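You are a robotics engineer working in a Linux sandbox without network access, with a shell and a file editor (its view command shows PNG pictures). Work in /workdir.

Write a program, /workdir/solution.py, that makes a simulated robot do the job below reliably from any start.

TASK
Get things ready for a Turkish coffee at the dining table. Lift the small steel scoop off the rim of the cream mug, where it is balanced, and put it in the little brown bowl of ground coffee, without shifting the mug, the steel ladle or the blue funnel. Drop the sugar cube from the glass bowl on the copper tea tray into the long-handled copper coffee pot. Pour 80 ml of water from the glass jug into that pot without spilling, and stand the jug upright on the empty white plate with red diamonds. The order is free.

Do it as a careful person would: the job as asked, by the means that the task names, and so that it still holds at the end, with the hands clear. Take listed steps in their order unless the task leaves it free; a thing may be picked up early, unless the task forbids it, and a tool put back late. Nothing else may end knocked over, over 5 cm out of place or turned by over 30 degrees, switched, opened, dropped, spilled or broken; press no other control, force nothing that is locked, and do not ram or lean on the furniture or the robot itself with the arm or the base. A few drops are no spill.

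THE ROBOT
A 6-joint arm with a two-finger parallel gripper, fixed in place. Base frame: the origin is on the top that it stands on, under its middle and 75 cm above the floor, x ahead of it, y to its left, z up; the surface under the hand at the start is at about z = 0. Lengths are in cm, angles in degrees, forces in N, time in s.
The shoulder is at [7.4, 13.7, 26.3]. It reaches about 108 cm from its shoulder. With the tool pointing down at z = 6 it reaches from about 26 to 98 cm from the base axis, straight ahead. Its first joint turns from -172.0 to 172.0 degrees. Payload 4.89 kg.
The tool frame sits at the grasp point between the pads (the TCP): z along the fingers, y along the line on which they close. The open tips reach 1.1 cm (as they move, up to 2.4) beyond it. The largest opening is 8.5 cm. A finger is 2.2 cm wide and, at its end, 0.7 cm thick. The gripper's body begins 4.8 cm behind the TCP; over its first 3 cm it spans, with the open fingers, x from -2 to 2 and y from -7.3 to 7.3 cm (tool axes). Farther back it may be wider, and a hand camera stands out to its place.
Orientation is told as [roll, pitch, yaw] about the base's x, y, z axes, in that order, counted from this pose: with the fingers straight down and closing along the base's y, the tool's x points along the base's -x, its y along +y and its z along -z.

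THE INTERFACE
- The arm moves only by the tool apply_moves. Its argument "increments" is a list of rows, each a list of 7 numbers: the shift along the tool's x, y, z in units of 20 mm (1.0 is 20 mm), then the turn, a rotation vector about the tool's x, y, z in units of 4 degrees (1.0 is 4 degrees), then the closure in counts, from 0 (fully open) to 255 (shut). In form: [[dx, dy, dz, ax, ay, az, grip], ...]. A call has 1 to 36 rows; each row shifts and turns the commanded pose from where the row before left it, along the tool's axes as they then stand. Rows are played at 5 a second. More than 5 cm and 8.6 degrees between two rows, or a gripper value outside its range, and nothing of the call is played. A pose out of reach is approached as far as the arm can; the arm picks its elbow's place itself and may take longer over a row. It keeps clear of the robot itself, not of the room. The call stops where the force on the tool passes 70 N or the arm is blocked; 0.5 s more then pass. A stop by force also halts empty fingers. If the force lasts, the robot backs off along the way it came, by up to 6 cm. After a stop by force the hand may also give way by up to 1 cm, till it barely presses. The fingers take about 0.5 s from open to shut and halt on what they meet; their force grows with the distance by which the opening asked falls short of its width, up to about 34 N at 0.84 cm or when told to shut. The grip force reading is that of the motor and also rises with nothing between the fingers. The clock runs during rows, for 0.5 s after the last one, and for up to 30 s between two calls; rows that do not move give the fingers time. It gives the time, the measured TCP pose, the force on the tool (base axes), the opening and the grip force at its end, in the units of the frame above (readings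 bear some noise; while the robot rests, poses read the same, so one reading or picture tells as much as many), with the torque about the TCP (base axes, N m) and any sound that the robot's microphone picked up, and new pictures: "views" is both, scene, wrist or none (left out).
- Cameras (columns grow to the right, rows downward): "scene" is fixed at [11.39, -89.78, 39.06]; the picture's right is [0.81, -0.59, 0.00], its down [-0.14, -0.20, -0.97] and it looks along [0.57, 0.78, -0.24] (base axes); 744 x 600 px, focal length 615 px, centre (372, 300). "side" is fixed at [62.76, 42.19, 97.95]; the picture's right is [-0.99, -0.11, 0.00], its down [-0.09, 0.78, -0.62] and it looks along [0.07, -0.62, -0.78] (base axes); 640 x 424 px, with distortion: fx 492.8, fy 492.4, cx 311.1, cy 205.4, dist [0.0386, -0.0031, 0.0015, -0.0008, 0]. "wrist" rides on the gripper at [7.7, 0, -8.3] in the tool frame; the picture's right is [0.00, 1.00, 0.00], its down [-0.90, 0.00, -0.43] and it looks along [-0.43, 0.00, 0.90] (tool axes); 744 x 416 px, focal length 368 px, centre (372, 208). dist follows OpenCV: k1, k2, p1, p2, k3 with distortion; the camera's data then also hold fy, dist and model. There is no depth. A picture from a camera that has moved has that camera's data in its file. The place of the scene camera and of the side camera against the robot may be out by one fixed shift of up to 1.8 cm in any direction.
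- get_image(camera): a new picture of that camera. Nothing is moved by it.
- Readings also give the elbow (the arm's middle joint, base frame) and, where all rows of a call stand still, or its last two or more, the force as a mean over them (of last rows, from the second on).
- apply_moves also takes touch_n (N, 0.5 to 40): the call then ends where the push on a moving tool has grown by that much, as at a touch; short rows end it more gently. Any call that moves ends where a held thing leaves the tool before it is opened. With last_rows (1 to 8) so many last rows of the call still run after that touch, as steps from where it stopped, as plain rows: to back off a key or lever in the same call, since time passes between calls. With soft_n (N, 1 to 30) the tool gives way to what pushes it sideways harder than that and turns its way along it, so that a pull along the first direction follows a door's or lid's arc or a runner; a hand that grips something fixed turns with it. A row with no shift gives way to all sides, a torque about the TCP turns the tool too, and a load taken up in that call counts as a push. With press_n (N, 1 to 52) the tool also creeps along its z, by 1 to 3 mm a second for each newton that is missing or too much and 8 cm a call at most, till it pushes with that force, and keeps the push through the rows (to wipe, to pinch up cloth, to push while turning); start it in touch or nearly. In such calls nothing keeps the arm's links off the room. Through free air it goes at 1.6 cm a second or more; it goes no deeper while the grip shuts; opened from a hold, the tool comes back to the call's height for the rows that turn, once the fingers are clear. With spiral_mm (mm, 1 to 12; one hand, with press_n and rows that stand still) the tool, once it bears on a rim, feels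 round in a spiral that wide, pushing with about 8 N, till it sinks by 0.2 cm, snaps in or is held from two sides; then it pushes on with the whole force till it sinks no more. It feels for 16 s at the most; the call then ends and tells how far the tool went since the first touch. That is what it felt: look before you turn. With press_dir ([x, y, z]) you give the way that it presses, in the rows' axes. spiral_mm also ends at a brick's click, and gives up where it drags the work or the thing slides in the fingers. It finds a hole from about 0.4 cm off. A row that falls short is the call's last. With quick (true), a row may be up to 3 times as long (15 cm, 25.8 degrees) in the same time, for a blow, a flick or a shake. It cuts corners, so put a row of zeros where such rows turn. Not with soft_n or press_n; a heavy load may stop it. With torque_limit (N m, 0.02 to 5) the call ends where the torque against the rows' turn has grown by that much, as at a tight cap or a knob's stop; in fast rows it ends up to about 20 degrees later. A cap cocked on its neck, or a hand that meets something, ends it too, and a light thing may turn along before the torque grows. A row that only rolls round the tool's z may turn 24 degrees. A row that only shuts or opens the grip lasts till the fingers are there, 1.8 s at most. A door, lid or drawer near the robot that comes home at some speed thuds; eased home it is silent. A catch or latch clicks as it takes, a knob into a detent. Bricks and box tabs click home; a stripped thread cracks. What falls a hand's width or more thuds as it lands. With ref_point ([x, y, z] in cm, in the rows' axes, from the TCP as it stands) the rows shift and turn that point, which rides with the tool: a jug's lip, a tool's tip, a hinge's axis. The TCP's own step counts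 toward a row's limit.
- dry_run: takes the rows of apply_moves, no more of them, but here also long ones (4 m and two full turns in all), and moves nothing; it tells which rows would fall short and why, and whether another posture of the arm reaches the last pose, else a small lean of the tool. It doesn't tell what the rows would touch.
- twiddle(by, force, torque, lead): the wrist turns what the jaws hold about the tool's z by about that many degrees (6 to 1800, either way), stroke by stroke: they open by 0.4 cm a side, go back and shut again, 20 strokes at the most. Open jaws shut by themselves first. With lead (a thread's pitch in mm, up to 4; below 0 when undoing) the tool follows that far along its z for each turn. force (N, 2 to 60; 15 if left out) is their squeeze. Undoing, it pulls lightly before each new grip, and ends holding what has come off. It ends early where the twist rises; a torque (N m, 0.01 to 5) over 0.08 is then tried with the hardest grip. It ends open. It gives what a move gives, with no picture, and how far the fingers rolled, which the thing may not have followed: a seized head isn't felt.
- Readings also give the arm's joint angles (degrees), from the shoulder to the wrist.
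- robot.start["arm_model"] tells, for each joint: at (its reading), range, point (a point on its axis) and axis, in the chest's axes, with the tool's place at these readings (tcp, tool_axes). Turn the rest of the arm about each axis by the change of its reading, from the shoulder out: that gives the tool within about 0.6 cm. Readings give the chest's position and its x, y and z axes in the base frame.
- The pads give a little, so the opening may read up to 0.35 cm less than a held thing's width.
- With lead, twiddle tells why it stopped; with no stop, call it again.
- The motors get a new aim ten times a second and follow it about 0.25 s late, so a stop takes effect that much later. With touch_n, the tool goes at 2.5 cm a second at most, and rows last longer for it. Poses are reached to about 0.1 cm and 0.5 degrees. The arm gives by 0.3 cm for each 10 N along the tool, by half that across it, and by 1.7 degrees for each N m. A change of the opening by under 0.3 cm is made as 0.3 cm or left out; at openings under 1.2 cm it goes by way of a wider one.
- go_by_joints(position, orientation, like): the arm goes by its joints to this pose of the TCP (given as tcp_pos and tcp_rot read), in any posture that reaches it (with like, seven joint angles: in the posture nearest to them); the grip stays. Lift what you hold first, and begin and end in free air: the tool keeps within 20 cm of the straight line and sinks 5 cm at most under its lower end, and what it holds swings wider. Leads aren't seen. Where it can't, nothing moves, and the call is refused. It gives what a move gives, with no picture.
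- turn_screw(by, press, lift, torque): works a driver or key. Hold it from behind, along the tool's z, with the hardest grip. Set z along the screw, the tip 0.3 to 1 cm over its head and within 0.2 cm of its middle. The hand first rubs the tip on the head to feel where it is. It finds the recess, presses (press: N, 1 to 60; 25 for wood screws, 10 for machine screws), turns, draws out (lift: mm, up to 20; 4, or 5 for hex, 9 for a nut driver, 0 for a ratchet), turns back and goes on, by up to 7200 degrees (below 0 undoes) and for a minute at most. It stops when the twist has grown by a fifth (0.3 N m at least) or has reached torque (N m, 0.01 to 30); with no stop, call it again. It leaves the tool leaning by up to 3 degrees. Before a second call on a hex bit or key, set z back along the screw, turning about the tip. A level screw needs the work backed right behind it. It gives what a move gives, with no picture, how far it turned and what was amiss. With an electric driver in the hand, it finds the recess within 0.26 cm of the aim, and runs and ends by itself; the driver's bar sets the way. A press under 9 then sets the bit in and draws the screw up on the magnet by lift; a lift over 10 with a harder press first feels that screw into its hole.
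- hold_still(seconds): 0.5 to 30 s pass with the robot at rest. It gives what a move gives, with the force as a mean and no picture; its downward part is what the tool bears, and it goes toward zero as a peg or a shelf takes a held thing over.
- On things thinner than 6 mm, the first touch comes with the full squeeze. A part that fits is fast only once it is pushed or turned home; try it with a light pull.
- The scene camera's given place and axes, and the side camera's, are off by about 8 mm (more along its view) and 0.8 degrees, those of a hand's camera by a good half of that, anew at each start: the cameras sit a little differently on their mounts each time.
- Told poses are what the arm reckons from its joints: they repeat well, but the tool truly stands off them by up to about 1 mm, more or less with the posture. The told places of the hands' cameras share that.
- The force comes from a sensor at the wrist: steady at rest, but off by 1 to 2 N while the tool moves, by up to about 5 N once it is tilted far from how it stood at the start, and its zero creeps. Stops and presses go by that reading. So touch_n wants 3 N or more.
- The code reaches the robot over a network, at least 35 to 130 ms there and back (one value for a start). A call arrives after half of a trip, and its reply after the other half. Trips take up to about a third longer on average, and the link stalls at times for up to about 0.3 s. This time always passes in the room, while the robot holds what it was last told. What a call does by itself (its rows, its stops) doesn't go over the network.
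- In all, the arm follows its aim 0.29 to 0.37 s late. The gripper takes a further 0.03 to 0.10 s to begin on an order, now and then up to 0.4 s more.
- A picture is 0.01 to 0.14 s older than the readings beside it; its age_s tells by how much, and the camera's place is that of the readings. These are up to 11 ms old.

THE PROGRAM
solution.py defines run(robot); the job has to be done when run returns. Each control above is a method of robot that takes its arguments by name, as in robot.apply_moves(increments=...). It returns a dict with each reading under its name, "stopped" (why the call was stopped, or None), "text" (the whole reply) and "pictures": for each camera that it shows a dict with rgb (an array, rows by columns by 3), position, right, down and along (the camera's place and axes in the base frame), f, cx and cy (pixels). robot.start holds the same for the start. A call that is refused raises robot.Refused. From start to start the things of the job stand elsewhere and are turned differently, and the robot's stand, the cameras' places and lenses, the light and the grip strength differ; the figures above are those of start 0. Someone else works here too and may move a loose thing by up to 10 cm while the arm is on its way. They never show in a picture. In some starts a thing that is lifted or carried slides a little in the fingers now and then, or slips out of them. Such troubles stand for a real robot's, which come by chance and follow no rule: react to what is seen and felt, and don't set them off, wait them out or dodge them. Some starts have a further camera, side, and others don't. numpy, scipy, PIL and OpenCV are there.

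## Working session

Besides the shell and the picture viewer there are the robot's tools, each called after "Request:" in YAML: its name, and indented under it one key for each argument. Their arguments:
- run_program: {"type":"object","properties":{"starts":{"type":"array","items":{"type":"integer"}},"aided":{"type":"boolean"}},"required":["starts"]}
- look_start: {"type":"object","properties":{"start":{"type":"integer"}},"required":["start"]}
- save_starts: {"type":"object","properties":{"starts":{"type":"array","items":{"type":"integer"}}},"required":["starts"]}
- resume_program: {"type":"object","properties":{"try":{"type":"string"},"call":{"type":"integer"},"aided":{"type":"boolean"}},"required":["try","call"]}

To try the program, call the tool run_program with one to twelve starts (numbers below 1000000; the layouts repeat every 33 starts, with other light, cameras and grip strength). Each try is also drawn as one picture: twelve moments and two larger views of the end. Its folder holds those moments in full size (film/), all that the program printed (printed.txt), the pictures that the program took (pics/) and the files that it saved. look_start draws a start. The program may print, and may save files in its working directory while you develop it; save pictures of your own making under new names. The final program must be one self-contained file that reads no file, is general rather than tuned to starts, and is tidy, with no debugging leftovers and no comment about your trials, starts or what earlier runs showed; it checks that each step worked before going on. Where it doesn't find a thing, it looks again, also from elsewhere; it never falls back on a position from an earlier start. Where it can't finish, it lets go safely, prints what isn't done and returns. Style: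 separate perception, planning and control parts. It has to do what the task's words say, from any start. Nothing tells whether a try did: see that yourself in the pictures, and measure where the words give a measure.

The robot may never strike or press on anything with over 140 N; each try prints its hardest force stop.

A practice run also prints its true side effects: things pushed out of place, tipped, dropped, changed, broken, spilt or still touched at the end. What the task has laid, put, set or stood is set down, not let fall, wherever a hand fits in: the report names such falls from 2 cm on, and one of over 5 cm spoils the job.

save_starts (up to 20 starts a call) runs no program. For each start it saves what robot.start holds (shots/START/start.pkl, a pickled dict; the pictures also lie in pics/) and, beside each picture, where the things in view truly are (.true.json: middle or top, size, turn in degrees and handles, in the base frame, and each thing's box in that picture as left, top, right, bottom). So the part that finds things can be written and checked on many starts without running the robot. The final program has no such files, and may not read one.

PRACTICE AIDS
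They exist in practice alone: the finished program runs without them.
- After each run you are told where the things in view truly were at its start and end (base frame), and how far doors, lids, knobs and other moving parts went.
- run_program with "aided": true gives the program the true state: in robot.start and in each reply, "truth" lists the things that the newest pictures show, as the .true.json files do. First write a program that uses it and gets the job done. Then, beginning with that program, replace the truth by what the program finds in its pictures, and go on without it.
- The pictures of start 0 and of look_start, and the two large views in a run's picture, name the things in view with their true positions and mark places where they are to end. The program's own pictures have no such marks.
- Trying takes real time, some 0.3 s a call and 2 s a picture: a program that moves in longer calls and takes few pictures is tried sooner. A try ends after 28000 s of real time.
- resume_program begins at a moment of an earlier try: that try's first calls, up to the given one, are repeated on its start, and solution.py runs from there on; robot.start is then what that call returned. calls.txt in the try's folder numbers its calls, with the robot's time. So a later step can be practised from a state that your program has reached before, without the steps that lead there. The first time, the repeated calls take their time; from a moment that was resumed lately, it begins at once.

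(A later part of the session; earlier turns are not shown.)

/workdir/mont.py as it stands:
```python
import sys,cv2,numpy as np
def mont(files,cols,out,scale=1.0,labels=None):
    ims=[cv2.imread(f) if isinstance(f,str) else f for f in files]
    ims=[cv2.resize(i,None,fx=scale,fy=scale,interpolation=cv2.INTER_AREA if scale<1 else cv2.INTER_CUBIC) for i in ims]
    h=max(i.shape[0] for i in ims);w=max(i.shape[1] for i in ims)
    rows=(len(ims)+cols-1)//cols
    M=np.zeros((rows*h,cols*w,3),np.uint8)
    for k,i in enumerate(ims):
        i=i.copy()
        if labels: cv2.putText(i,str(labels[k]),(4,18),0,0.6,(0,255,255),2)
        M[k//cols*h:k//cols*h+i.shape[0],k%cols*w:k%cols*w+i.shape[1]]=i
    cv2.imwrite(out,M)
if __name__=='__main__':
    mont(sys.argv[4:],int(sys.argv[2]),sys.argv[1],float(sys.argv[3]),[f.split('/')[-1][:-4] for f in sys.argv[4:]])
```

View /workdir/v/a.png

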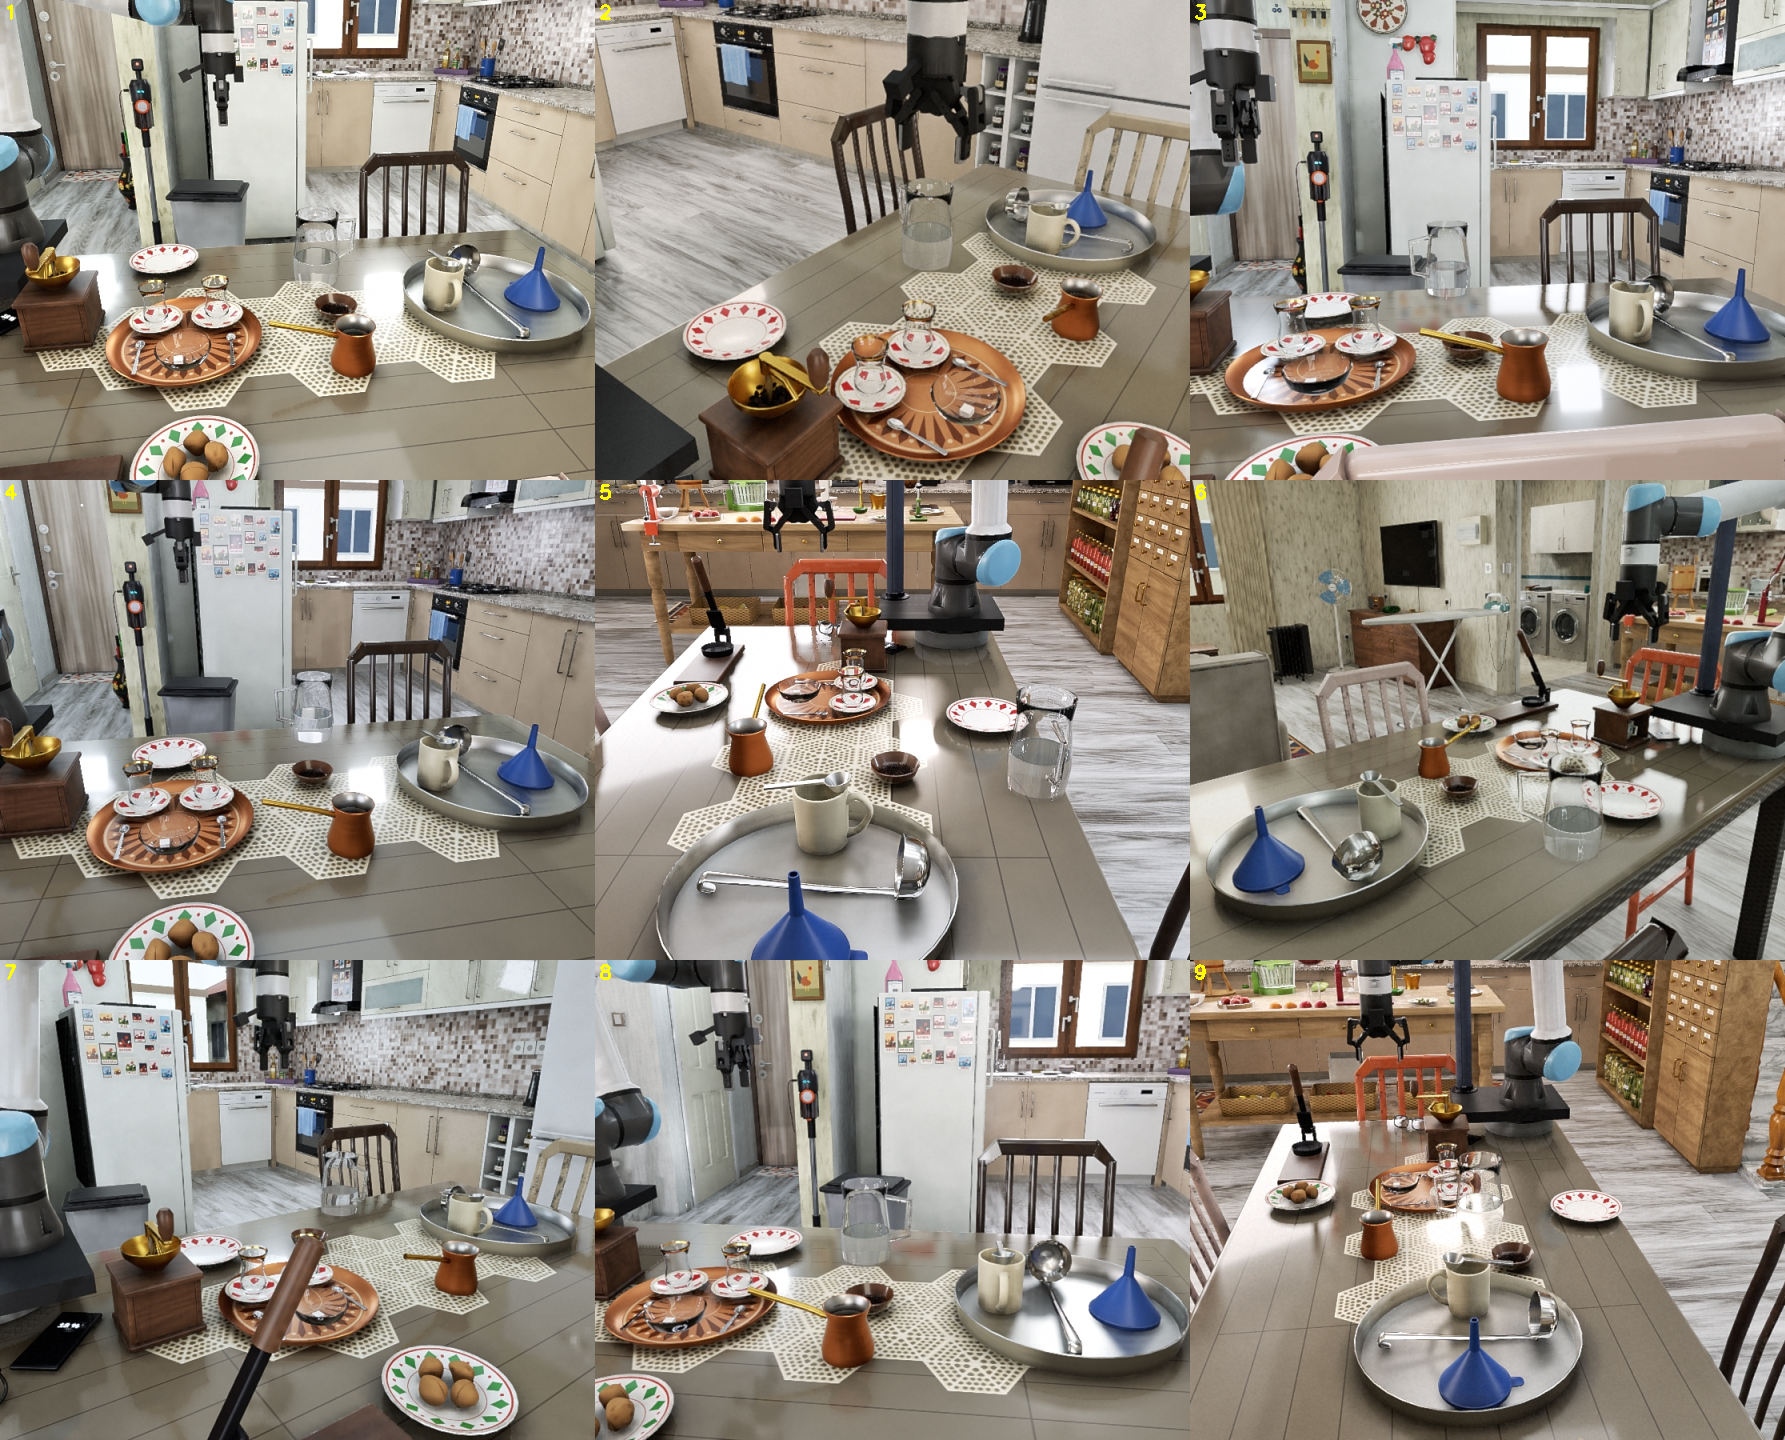

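View /workdir/v/b.png

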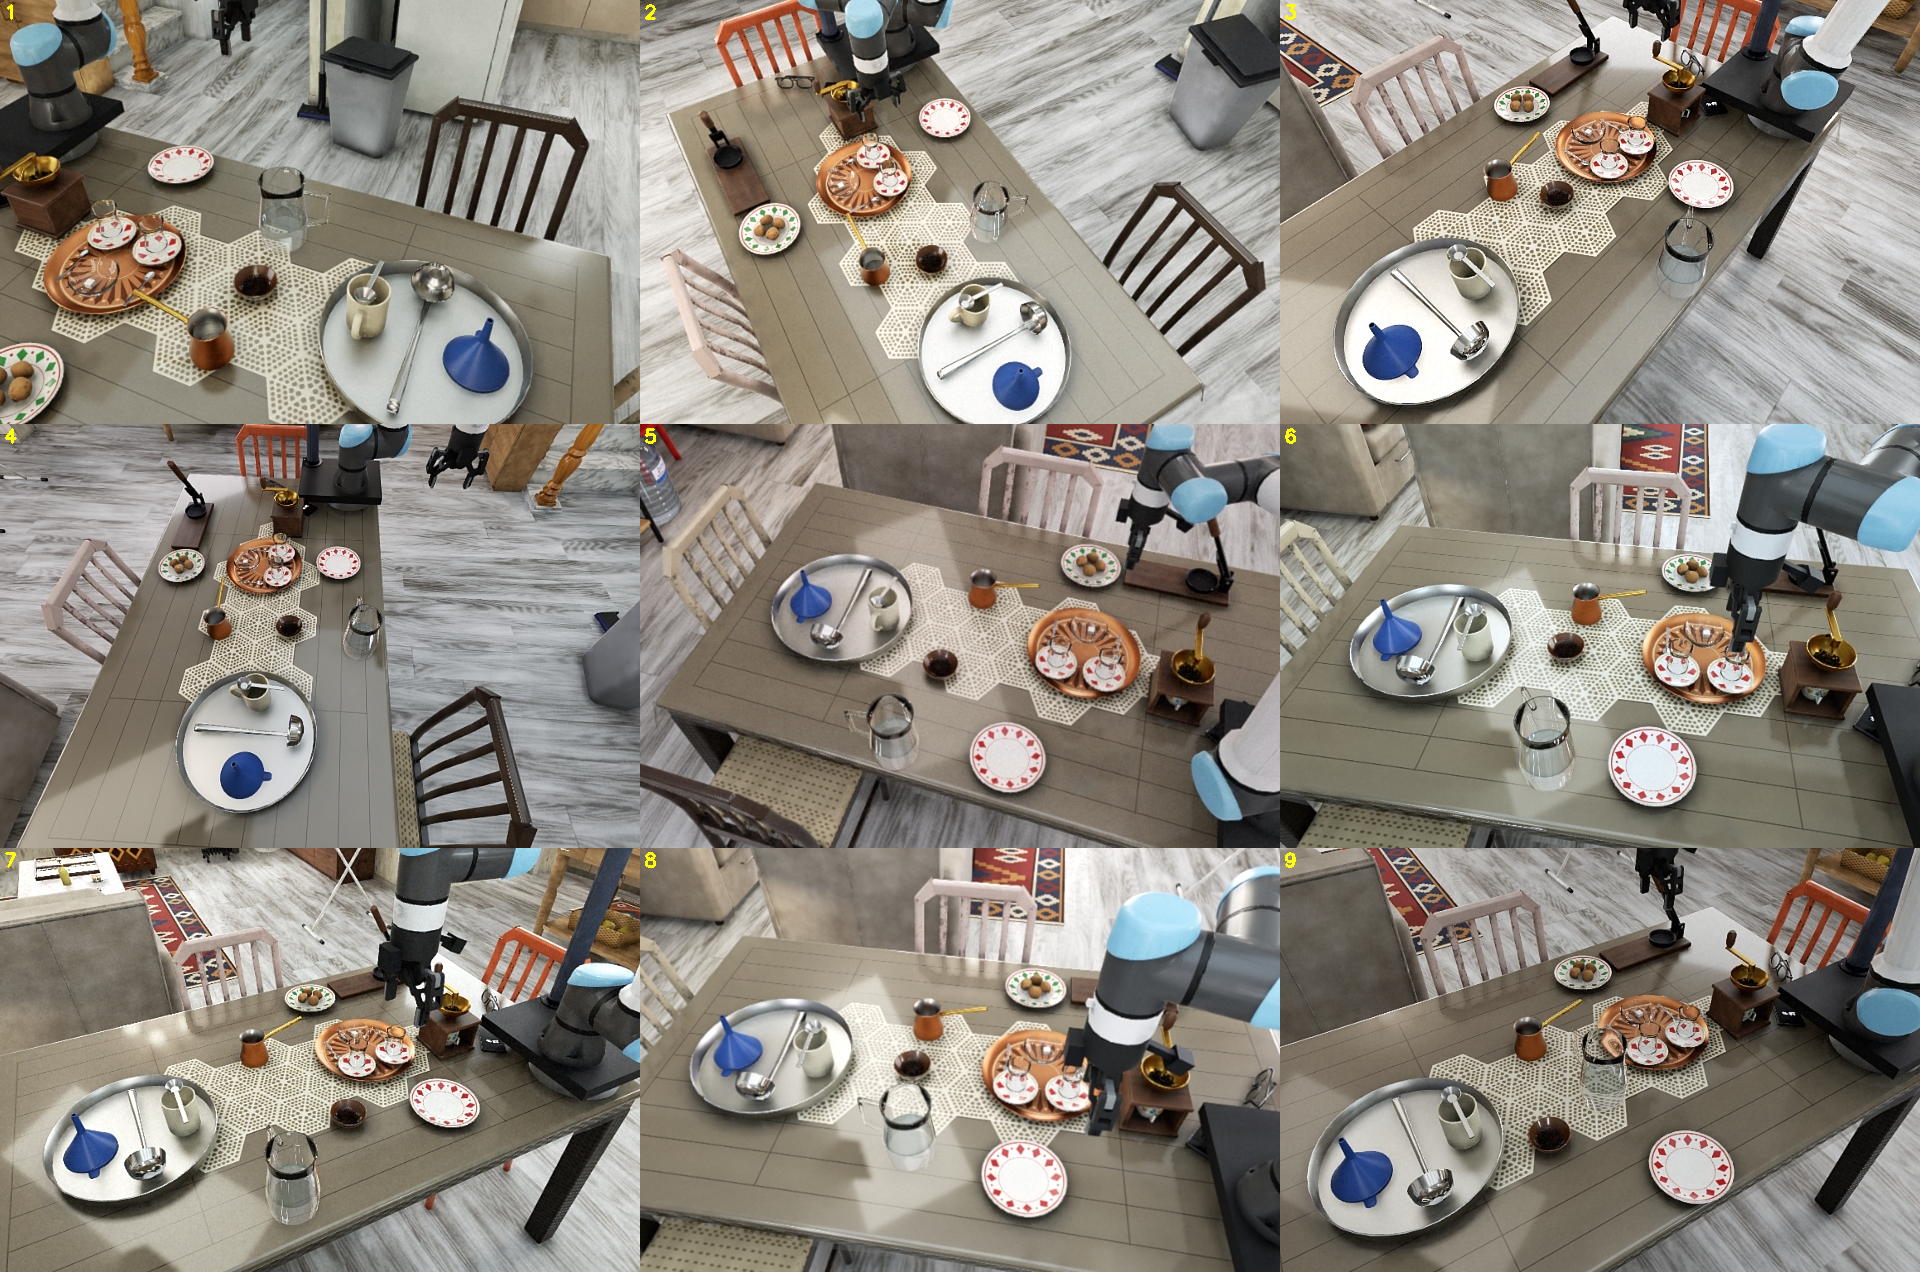

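```bash
cd /workdir; cat > tt.py <<'E'
import json,pickle,numpy as np
from collections import defaultdict
A=defaultdict(list)
for s in range(33):
    d=pickle.load(open(f'shots/{s}/start.pkl','rb'))
    T={}
    for c in d['pictures']:
        for t in json.load(open(f'shots/{s}/pics/000_{c}.true.json'))['things']: T[t['name']+(str(t.get('centre')) if t['name'].startswith('tea') else '')]=t
    print('==',s,d['tcp_pos'],d['tcp_rot'],len(d['pictures']),d['joint angles'], d['pictures']['wrist']['f'])
    for n,t in T.items(): A[n].append((s,t))
for n,l in A.items():
    print(n,l[0][1].get('size'))
    seen={}
    for s,t in l:
        k=str([t.get(x) for x in ('centre','top','yaw','tilt','foot_top_z','handles') if t.get(x) is not None])
        seen.setdefault(k,[]).append(s)
    for k,v in seen.items(): print('    ',k,v)
E
python3 tt.py
```

```text
== 0 [51.42, 8.82, 36.96] [-0.1, -0.1, 0.0] 3 [-5.8, -5.7, 0.0, 106.6, 101.0, 90.1, -5.8] 368.2
== 1 [56.55, 9.12, 35.47] [-0.1, 0.0, -0.1] 3 [-4.8, 2.0, 0.0, 101.5, 103.4, 90.1, -4.8] 368.2
== 2 [54.47, -26.39, 35.4] [0.0, 0.0, 0.0] 3 [-42.6, 7.2, 0.0, 95.9, 103.1, 90.0, -42.6] 368.2
== 3 [35.99, -28.6, 33.82] [0.0, 0.0, 0.0] 3 [-62.5, -11.9, 0.0, 116.5, 104.6, 90.0, -62.5] 368.2
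== 4 [49.28, 24.91, 39.54] [0.0, 0.1, 0.0] 3 [14.3, -1.0, 0.0, 98.4, 97.3, 90.0, 14.3] 368.2
== 5 [42.95, -36.67, 33.99] [0.0, 0.0, 0.0] 3 [-59.7, 3.4, 0.0, 102.2, 105.6, 90.0, -59.7] 368.2
== 6 [47.26, -7.9, 34.62] [-0.1, 0.1, 0.2] 3 [-29.4, -11.2, 0.0, 114.7, 103.5, 90.1, -29.6] 368.2
== 7 [62.58, 3.15, 41.03] [0.1, 0.0, 0.0] 3 [-10.5, 8.1, 0.0, 86.5, 94.6, 89.9, -10.5] 368.2
== 8 [43.61, 3.63, 36.72] [-0.1, 0.1, 0.0] 3 [-15.1, -18.4, 0.0, 116.8, 98.3, 90.1, -15.2] 368.2
== 9 [42.57, -41.42, 33.76] [0.0, 0.0, 0.0] 3 [-62.6, 7.8, 0.0, 97.6, 105.5, 90.0, -62.6] 368.2
== 10 [55.88, 25.18, 34.95] [0.0, -0.1, 0.0] 3 [12.9, 8.3, 0.0, 95.3, 103.6, 90.0, 12.9] 368.2
== 11 [57.35, -21.07, 39.87] [-0.1, 0.0, 0.0] 3 [-36.3, 6.6, 0.0, 89.9, 96.6, 90.0, -36.3] 368.2
== 12 [23.59, -45.43, 34.53] [0.0, 0.0, 0.0] 3 [-84.8, -1.4, 0.0, 106.3, 104.9, 90.0, -84.8] 368.2
== 13 [42.01, -27.81, 37.66] [0.0, 0.0, 0.0] 3 [-54.8, -7.0, 0.0, 106.7, 99.7, 90.0, -54.8] 368.2
== 14 [40.47, -21.09, 33.23] [0.0, 0.0, 0.0] 3 [-50.8, -13.2, 0.0, 118.4, 105.2, 90.0, -50.8] 368.2
== 15 [42.61, 15.55, 35.46] [0.0, 0.0, 0.0] 3 [3.3, -15.0, 0.0, 116.3, 101.3, 90.0, 3.3] 368.2
== 16 [39.74, -23.91, 35.04] [0.0, 0.0, 0.1] 3 [-54.2, -12.4, 0.0, 115.0, 102.6, 90.0, -54.3] 368.2
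== 17 [32.27, -48.2, 38.19] [0.0, 0.0, 0.0] 3 [-75.5, 6.1, 0.0, 92.9, 99.0, 90.0, -75.5] 368.2
== 18 [61.67, -8.43, 32.74] [0.0, 0.0, 0.0] 3 [-22.4, 9.7, 0.0, 96.9, 106.6, 90.0, -22.3] 368.2
== 19 [55.3, -17.22, 42.63] [0.0, 0.0, 0.0] 3 [-34.1, 1.8, 0.0, 91.1, 92.9, 90.0, -34.1] 368.2
== 20 [55.22, 18.71, 32.69] [0.0, 0.0, 0.0] 3 [6.1, 4.8, 0.0, 102.7, 107.4, 90.0, 6.1] 368.2
== 21 [42.6, -25.9, 33.99] [0.0, 0.0, 0.1] 3 [-52.7, -6.8, 0.0, 112.0, 105.2, 90.0, -52.7] 368.2
== 22 [37.18, -22.45, 42.02] [0.1, 0.1, 0.0] 3 [-56.2, -18.0, 0.0, 108.7, 90.6, 90.0, -56.2] 368.2
== 23 [58.35, -23.09, 35.04] [-0.1, -0.1, 0.0] 3 [-37.3, 10.1, 0.0, 93.1, 103.2, 90.0, -37.3] 368.2
== 24 [50.11, -37.49, 42.05] [0.1, 0.0, -0.1] 3 [-53.8, 9.8, 0.0, 83.0, 92.7, 90.0, -53.7] 368.2
== 25 [57.78, -10.8, 39.65] [0.0, 0.0, 0.0] 3 [-26.5, 3.1, 0.0, 94.1, 97.1, 90.0, -26.4] 368.2
== 26 [47.29, 16.86, 31.83] [-0.1, 0.1, 0.1] 3 [4.8, -6.2, 0.0, 114.8, 108.5, 90.1, 4.7] 368.2
== 27 [40.43, -24.95, 35.98] [0.1, 0.0, 0.1] 3 [-54.3, -10.9, 0.0, 112.5, 101.5, 90.0, -54.4] 368.2
== 28 [47.46, -17.18, 36.16] [0.0, 0.1, 0.1] 3 [-39.8, -7.4, 0.0, 109.3, 101.8, 90.1, -39.9] 368.2
== 29 [36.45, 41.89, 38.36] [-0.1, 0.0, -0.2] 3 [39.0, 1.8, 0.0, 97.4, 99.1, 90.1, 39.2] 368.2
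== 30 [48.44, 0.74, 33.9] [0.0, 0.0, 0.0] 3 [-17.4, -10.4, 0.0, 115.1, 104.8, 90.0, -17.4] 368.2
== 31 [22.33, -38.86, 40.3] [0.0, 0.0, 0.0] 3 [-85.7, -12.3, 0.0, 107.2, 94.8, 90.0, -85.7] 368.2
== 32 [48.89, -36.81, 33.86] [0.0, -0.1, 0.0] 3 [-54.4, 9.5, 0.0, 95.5, 105.1, 90.0, -54.4] 368.2
ladle [30.9, 8.2, 8.7]
     [[111.0, -27.0, 4.8], 90.0, 0, [0.4, 9.1], [[110.9, -32.6, 2.1]]] [0, 1, 2, 3, 4, 5, 6, 7, 8, 9, 10, 11, 12, 13, 14, 15, 16, 17, 18, 19, 20, 21, 22, 24, 25, 26, 28, 30, 31, 32]
     [[22.6, -31.1, 4.8], -45.0, 0, [0.4, 9.1], [[18.8, -27.0, 2.1]]] [23, 27]
     [[29.7, -24.0, 4.8], -45.0, 0, [0.4, 9.1], [[25.8, -20.0, 2.1]]] [29]
funnel [13.5, 11.5, 12.5]
     [[122.0, -26.0, 6.7], 90.0, 0, [0.4, 12.9]] [0, 1, 2, 3, 4, 5, 6, 7, 8, 9, 10, 11, 12, 13, 14, 15, 16, 17, 18, 19, 20, 21, 22, 24, 25, 26, 28, 30, 31, 32]
     [[15.6, -39.6, 6.7], -45.0, 0, [0.4, 12.9]] [23, 27]
     [[22.6, -32.5, 6.7], -45.0, 0, [0.4, 12.9]] [29]
mug [11.6, 7.8, 9.5]
     [[101.0, -27.8, 5.2], -90.0, 0, [0.4, 9.9], [[101.0, -33.2, 5.9]]] [0, 1, 2, 3, 4, 6, 7, 8, 9, 10, 12, 13, 15, 17, 18, 19, 20, 21, 22, 24, 25, 26, 28, 30, 32]
     [[99.9, -25.2, 5.2], 86.0, 0, [0.4, 9.9], [[100.2, -19.9, 5.9]]] [5]
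     [[100.2, -28.8, 5.2], -79.0, 0, [0.4, 9.9], [[101.3, -34.0, 5.9]]] [11]
     [[98.9, -23.8, 5.2], -94.0, 0, [0.4, 9.9], [[98.4, -29.1, 5.9]]] [14]
     [[100.9, -23.4, 5.2], -85.0, 0, [0.4, 9.9], [[101.3, -28.7, 5.9]]] [16]
     [[33.0, -24.2, 5.2], 131.0, 0, [0.4, 9.9], [[29.5, -20.1, 5.9]]] [23]
     [[29.1, -23.5, 5.2], 135.0, 0, [0.4, 9.9], [[25.4, -19.7, 5.9]]] [27]
     [[35.2, -15.0, 5.2], -48.0, 0, [0.4, 9.9], [[38.8, -19.0, 5.9]]] [29]
     [[100.6, -28.0, 5.2], 88.0, 0, [0.4, 9.9], [[100.8, -22.7, 5.9]]] [31]
coffee scoop [13.0, 4.0, 1.7]
     [[101.0, -24.3, 9.9], 90.0, 9, [8.0, 11.9], [[101.0, -20.8, 9.9]]] [0, 1, 2, 3, 4, 6, 7, 8, 9, 10, 12, 13, 15, 17, 18, 19, 20, 21, 22, 24, 25, 26, 28, 30, 32]
     [[99.7, -28.7, 9.9], -94.0, 9, [8.0, 11.9], [[99.5, -32.2, 9.9]]] [5]
     [[99.6, -25.3, 9.9], 101.0, 9, [8.0, 11.9], [[98.9, -21.9, 9.9]]] [11]
     [[99.1, -20.3, 9.9], 85.0, 9, [8.0, 11.9], [[99.4, -16.8, 9.9]]] [14]
     [[100.5, -19.9, 9.9], 95.0, 9, [8.0, 11.9], [[100.2, -16.4, 9.9]]] [16]
     [[35.3, -26.8, 9.9], -50.0, 9, [8.0, 11.9], [[37.6, -29.5, 9.9]]] [23]
     [[31.6, -25.9, 9.9], -45.0, 9, [8.0, 11.9], [[34.1, -28.4, 9.9]]] [27]
     [[32.9, -12.4, 9.9], 132.0, 9, [8.0, 11.9], [[30.5, -9.7, 9.9]]] [29]
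     [[100.4, -31.5, 9.9], -92.0, 9, [8.0, 11.9], [[100.3, -35.0, 9.9]]] [31]
ground coffee bowl [9.0, 8.6, 2.9]
     [[81.3, -27.4, 1.5], 71.0, 0, [0.0, 2.9]] [0]
     [[77.5, -26.6, 1.5], -158.0, 0, [0.0, 2.9]] [1]
     [[82.5, -28.3, 1.5], -56.0, 0, [0.0, 2.9]] [2]
     [[70.2, -29.4, 1.5], 57.0, 0, [0.0, 2.9]] [3]
     [[75.5, -19.4, 1.5], 155.0, 0, [0.0, 2.9]] [4]
     [[80.7, -16.4, 1.5], 24.0, 0, [0.0, 2.9]] [5]
     [[79.6, -28.8, 1.5], -98.0, 0, [0.0, 2.9]] [6]
     [[64.1, -10.7, 1.5], 11.0, 0, [0.0, 2.9]] [7]
     [[78.0, -28.5, 1.5], -8.0, 0, [0.0, 2.9]] [8]
     [[85.8, -15.5, 1.5], 25.0, 0, [0.0, 2.9]] [9]
     [[76.1, -19.1, 1.5], -50.0, 0, [0.0, 2.9]] [10]
     [[80.1, -20.5, 1.5], -116.0, 0, [0.0, 2.9]] [11]
     [[81.3, -25.4, 1.5], 98.0, 0, [0.0, 2.9]] [12]
     [[81.6, -21.8, 1.5], 176.0, 0, [0.0, 2.9]] [13]
     [[71.7, -28.3, 1.5], 24.0, 0, [0.0, 2.9]] [14]
     [[73.3, -28.8, 1.5], -109.0, 0, [0.0, 2.9]] [15]
     [[79.4, -17.5, 1.5], -111.0, 0, [0.0, 2.9]] [16]
     [[76.8, -26.8, 1.5], -87.0, 0, [0.0, 2.9]] [17]
     [[80.8, -20.4, 1.5], 51.0, 0, [0.0, 2.9]] [18]
     [[76.8, -22.0, 1.5], 70.0, 0, [0.0, 2.9]] [19]
     [[82.8, -26.5, 1.5], 163.0, 0, [0.0, 2.9]] [20]
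     [[67.4, -24.2, 1.5], -178.0, 0, [0.0, 2.9]] [21]
     [[74.4, -31.2, 1.5], 85.0, 0, [0.0, 2.9]] [22]
     [[60.0, -32.1, 1.5], 69.0, 0, [0.0, 2.9]] [23]
     [[85.9, -19.5, 1.5], -19.0, 0, [0.0, 2.9]] [24]
     [[73.2, -25.5, 1.5], -57.0, 0, [0.0, 2.9]] [25]
     [[85.8, -24.0, 1.5], -111.0, 0, [0.0, 2.9]] [26]
     [[54.5, -18.4, 1.5], -69.0, 0, [0.0, 2.9]] [27]
     [[73.5, -26.0, 1.5], -39.0, 0, [0.0, 2.9]] [28]
     [[45.8, -4.0, 1.5], 8.0, 0, [0.0, 2.9]] [29]
     [[78.2, -24.8, 1.5], -99.0, 0, [0.0, 2.9]] [30]
     [[82.7, -31.7, 1.5], 110.0, 0, [0.0, 2.9]] [31]
     [[86.5, -30.4, 1.5], -105.0, 0, [0.0, 2.9]] [32]
sugar cube [1.6, 1.6, 1.1]
     [[46.1, -39.4, 1.5], 4.0, 0, [0.9, 2.0]] [0, 1, 2, 3, 4, 5, 6, 7, 8, 9, 10, 11, 12, 13, 14, 15, 16, 17, 18, 19, 20, 21, 22, 24, 25, 26, 28, 30, 31, 32]
     [[59.7, 23.6, 1.5], -131.0, 0, [0.9, 2.0]] [23, 27]
     [[66.8, 30.6, 1.5], -131.0, 0, [0.9, 2.0]] [29]
copper coffee pot [19.3, 8.2, 10.5]
     [[71.5, -43.0, 5.3], 180.0, 0, [0.0, 10.5], [[66.0, -43.0, 8.8]]] [0, 1, 2, 3, 4, 5, 6, 7, 8, 9, 10, 11, 12, 13, 14, 15, 16, 17, 18, 19, 20, 21, 22, 24, 25, 26, 28, 30, 31, 32]
     [[39.3, 8.2, 5.3], 45.0, 0, [0.0, 10.5], [[43.1, 12.0, 8.8]]] [23, 27]
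     [[46.3, 15.2, 5.3], 45.0, 0, [0.0, 10.5], [[50.2, 19.1, 8.8]]] [29]
glass jug [16.2, 10.5, 17.0]
     [[81.9, -1.9, 8.5], 66.0, 0, [0.0, 17.0], [[84.8, 4.7, 10.2]]] [0]
     [[78.8, -10.0, 8.5], 17.0, 0, [0.0, 17.0], [[85.7, -7.9, 10.2]]] [1]
     [[81.8, -6.3, 8.5], 70.0, 0, [0.0, 17.0], [[84.2, 0.5, 10.2]]] [2]
     [[67.4, 6.9, 8.5], -151.0, 0, [0.0, 17.0], [[61.1, 3.3, 10.2]]] [3]
     [[78.2, 3.8, 8.5], -172.0, 0, [0.0, 17.0], [[71.1, 2.8, 10.2]]] [4]
     [[86.1, 8.5, 8.5], 4.0, 0, [0.0, 17.0], [[93.3, 9.0, 10.2]]] [5]
     [[78.5, 0.0, 8.5], -54.0, 0, [0.0, 17.0], [[82.7, -5.8, 10.2]]] [6]
     [[85.8, 2.6, 8.5], -86.0, 0, [0.0, 17.0], [[86.4, -4.6, 10.2]]] [7]
     [[76.2, -6.7, 8.5], -10.0, 0, [0.0, 17.0], [[83.4, -7.9, 10.2]]] [8]
     [[69.8, -23.0, 8.5], -79.0, 0, [0.0, 17.0], [[71.2, -30.1, 10.2]]] [9]
     [[75.2, 5.0, 8.5], -156.0, 0, [0.0, 17.0], [[68.6, 2.0, 10.2]]] [10]
     [[86.5, 5.5, 8.5], 1.0, 0, [0.0, 17.0], [[93.7, 5.7, 10.2]]] [11]
     [[81.3, 1.6, 8.5], 94.0, 0, [0.0, 17.0], [[80.9, 8.8, 10.2]]] [12]
     [[85.9, 2.1, 8.5], 33.0, 0, [0.0, 17.0], [[91.9, 6.0, 10.2]]] [13]
     [[80.2, 3.5, 8.5], 103.0, 0, [0.0, 17.0], [[78.6, 10.5, 10.2]]] [14]
     [[76.5, -0.4, 8.5], 17.0, 0, [0.0, 17.0], [[83.4, 1.7, 10.2]]] [15]
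     [[75.3, -0.5, 8.5], -5.0, 0, [0.0, 17.0], [[82.5, -1.1, 10.2]]] [16]
     [[87.5, 1.3, 8.5], -173.0, 0, [0.0, 17.0], [[80.4, 0.4, 10.2]]] [17]
     [[77.8, 2.8, 8.5], -79.0, 0, [0.0, 17.0], [[79.2, -4.3, 10.2]]] [18]
     [[74.8, 8.3, 8.5], 174.0, 0, [0.0, 17.0], [[67.7, 9.0, 10.2]]] [19]
     [[78.2, -8.8, 8.5], 56.0, 0, [0.0, 17.0], [[82.2, -2.8, 10.2]]] [20]
     [[81.4, -0.3, 8.5], -3.0, 0, [0.0, 17.0], [[88.6, -0.7, 10.2]]] [21]
     [[66.9, 7.9, 8.5], 20.0, 0, [0.0, 17.0], [[73.7, 10.4, 10.2]]] [22]
     [[67.6, -15.0, 8.5], 5.0, 0, [0.0, 17.0], [[74.7, -14.3, 10.2]]] [23]
     [[75.6, -0.5, 8.5], -180.0, 0, [0.0, 17.0], [[68.4, -0.6, 10.2]]] [24]
     [[82.2, 4.9, 8.5], 98.0, 0, [0.0, 17.0], [[81.2, 12.0, 10.2]]] [25]
     [[70.3, -9.9, 8.5], 1.0, 0, [0.0, 17.0], [[77.5, -9.8, 10.2]]] [26]
     [[74.0, -30.0, 8.5], -130.0, 0, [0.0, 17.0], [[69.4, -35.5, 10.2]]] [27]
     [[75.5, -5.4, 8.5], 105.0, 0, [0.0, 17.0], [[73.6, 1.5, 10.2]]] [28]
     [[63.2, -14.2, 8.5], -135.0, 0, [0.0, 17.0], [[58.1, -19.3, 10.2]]] [29]
     [[80.9, -2.8, 8.5], -51.0, 0, [0.0, 17.0], [[85.5, -8.4, 10.2]]] [30]
     [[78.1, -2.5, 8.5], -42.0, 0, [0.0, 17.0], [[83.5, -7.3, 10.2]]] [31]
     [[69.5, -17.8, 8.5], 80.0, 0, [0.0, 17.0], [[70.8, -10.6, 10.2]]] [32]
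meze plate [17.0, 17.0, 2.5]
     [[51.9, -2.2, 1.3], -111.0, 0, [0.0, 2.5]] [0]
     [[39.9, 2.8, 1.3], -110.0, 0, [0.0, 2.5]] [1]
     [[38.5, 1.4, 1.3], 128.0, 0, [0.0, 2.5]] [2]
     [[42.5, -3.3, 1.3], -62.0, 0, [0.0, 2.5]] [3]
     [[44.4, -3.6, 1.3], 160.0, 0, [0.0, 2.5]] [4]
     [[58.6, 2.8, 1.3], -161.0, 0, [0.0, 2.5]] [5]
     [[57.0, -0.9, 1.3], -72.0, 0, [0.0, 2.5]] [6]
     [[40.5, -3.9, 1.3], 148.0, 0, [0.0, 2.5]] [7]
     [[49.7, -3.2, 1.3], -50.0, 0, [0.0, 2.5]] [8]
     [[64.7, 5.6, 1.3], 176.0, 0, [0.0, 2.5]] [9]
     [[49.5, -4.1, 1.3], -163.0, 0, [0.0, 2.5]] [10]
     [[44.5, 5.1, 1.3], 50.0, 0, [0.0, 2.5]] [11]
     [[52.3, -4.9, 1.3], 91.0, 0, [0.0, 2.5]] [12]
     [[33.9, -6.7, 1.3], 178.0, 0, [0.0, 2.5]] [13]
     [[59.0, 1.1, 1.3], 103.0, 0, [0.0, 2.5]] [14]
     [[48.4, -5.0, 1.3], -158.0, 0, [0.0, 2.5]] [15]
     [[35.5, 3.6, 1.3], -9.0, 0, [0.0, 2.5]] [16]
     [[51.2, 2.6, 1.3], 175.0, 0, [0.0, 2.5]] [17]
     [[42.9, -3.8, 1.3], 14.0, 0, [0.0, 2.5]] [18]
     [[38.4, -4.4, 1.3], -54.0, 0, [0.0, 2.5]] [19]
     [[47.9, -0.5, 1.3], 141.0, 0, [0.0, 2.5]] [20]
     [[53.5, 3.9, 1.3], 117.0, 0, [0.0, 2.5]] [21]
     [[43.0, -0.2, 1.3], -6.0, 0, [0.0, 2.5]] [22]
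     [[90.5, -2.5, 1.3], 97.0, 0, [0.0, 2.5]] [23]
     [[43.6, 1.8, 1.3], 116.0, 0, [0.0, 2.5]] [24]
     [[58.3, 2.4, 1.3], -106.0, 0, [0.0, 2.5]] [25]
     [[41.0, -4.1, 1.3], 97.0, 0, [0.0, 2.5]] [26]
     [[98.2, 0.8, 1.3], -10.0, 0, [0.0, 2.5]] [27]
     [[49.1, -5.1, 1.3], -80.0, 0, [0.0, 2.5]] [28]
     [[47.4, 44.6, 1.3], -135.0, 0, [0.0, 2.5]] [29]
     [[50.2, 1.3, 1.3], -25.0, 0, [0.0, 2.5]] [30]
     [[42.1, -2.8, 1.3], 120.0, 0, [0.0, 2.5]] [31]
     [[57.0, 4.6, 1.3], -19.0, 0, [0.0, 2.5]] [32]
tea glass[53.0, -26.0, 5.6] [5.5, 5.5, 8.4]
     [[53.0, -26.0, 5.6], 0.0, 0, [1.4, 9.8]] [2, 3, 5, 6, 8, 9, 11, 13, 14, 16, 18, 19, 21, 22, 24, 25, 28, 30, 32]
tea glass[41.0, -26.0, 5.6] [5.5, 5.5, 8.4]
     [[41.0, -26.0, 5.6], 0.0, 0, [1.4, 9.8]] [2, 3, 5, 6, 8, 9, 11, 12, 13, 14, 16, 17, 18, 19, 21, 22, 24, 25, 28, 30, 31, 32]
tea saucer[53.0, -26.0, 1.5] [10.4, 10.4, 2.2]
     [[53.0, -26.0, 1.5], 0.0, 0, [0.4, 2.6]] [2, 6, 11, 14, 16, 18, 19, 21, 24, 25, 28, 30, 32]
coffee mill crank None
     [[23.5, -31.0, 19.3], [[23.5, -33.5, 20.8]]] [2, 3, 5, 6, 8, 9, 11, 12, 13, 14, 16, 17, 19, 21, 22, 24, 25, 28, 30, 31, 32]
tea spoon[55.5, -36.1, 0.6] [9.8, 1.7, 0.4]
     [[55.5, -36.1, 0.6], 90.0, 0, [0.4, 0.8]] [2, 11, 18, 24, 32]
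tea tray[47.0, -32.0, 1.0] [29.0, 29.0, 2.0]
     [[47.0, -32.0, 1.0], 0.0, 0, [0.0, 2.0]] [2, 5, 6, 9, 11, 13, 18, 21, 24, 28, 32]
tea saucer[41.0, -26.0, 1.5] [10.4, 10.4, 2.2]
     [[41.0, -26.0, 1.5], 0.0, 0, [0.4, 2.6]] [2, 3, 5, 6, 9, 11, 13, 14, 16, 18, 19, 21, 22, 25, 28, 30]
hand coffee mill [12.4, 12.4, 16.9]
     [[23.5, -25.0, 8.5], 180.0, 0, [0.0, 16.9]] [3, 6, 12, 13, 14, 16, 17, 21, 22, 28, 31]
coffee cup [7.7, 5.8, 5.2]
     [[23.5, -23.5, 3.8], 90.0, 0, [1.2, 6.4]] [3, 12, 14, 16, 22]
tea spoon[38.5, -36.1, 0.6] [9.8, 1.7, 0.4]
     [[38.5, -36.1, 0.6], 90.0, 0, [0.4, 0.8]] [3, 5, 9, 12, 17, 22, 31]
sugar bowl [10.0, 9.5, 3.2]
     [[47.0, -38.5, 2.0], 0.0, 0, [0.4, 3.6]] [5, 9, 13, 17, 24, 32]
nutcracker lever None
     [[20.1, -65.0, 16.9], [[24.3, -65.0, 24.6]]] [12, 17, 31]
lever nutcracker [28.5, 11.0, 7.2]
     [[25.7, -65.0, 3.6], 0.0, 0, [0.0, 7.2]] [12]
walnut [3.5, 3.0, 3.2]
     [[47.2, -63.0, 2.6], -90.0, 0, [1.0, 4.2]] [17]
     [[49.3, 46.5, 2.6], 135.0, 0, [1.0, 4.2]] [29]
tea glass[64.3, 9.2, 5.6] [5.5, 5.5, 8.4]
     [[64.3, 9.2, 5.6], -135.0, 0, [1.4, 9.8]] [23]
round baking tray [38.0, 38.0, 3.6]
     [[21.9, -31.8, 1.8], -135.0, 0, [0.0, 3.6]] [27]
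```

```bash
cd /workdir; python3 -c "
from mont import *
r=[23,27,29]
mont([f'shots/{s}/pics/000_{c}.png' for s in r for c in ('scene','side','wrist')],3,'v/a.png',0.85,[s for s in r for c in range(3)])
r=[2,5,9,11,12,13,18,24,32]
mont([f'shots/{s}/pics/000_wrist.png' for s in r],3,'v/b.png',0.85,list(r))
"
```

```text
(no output)
```

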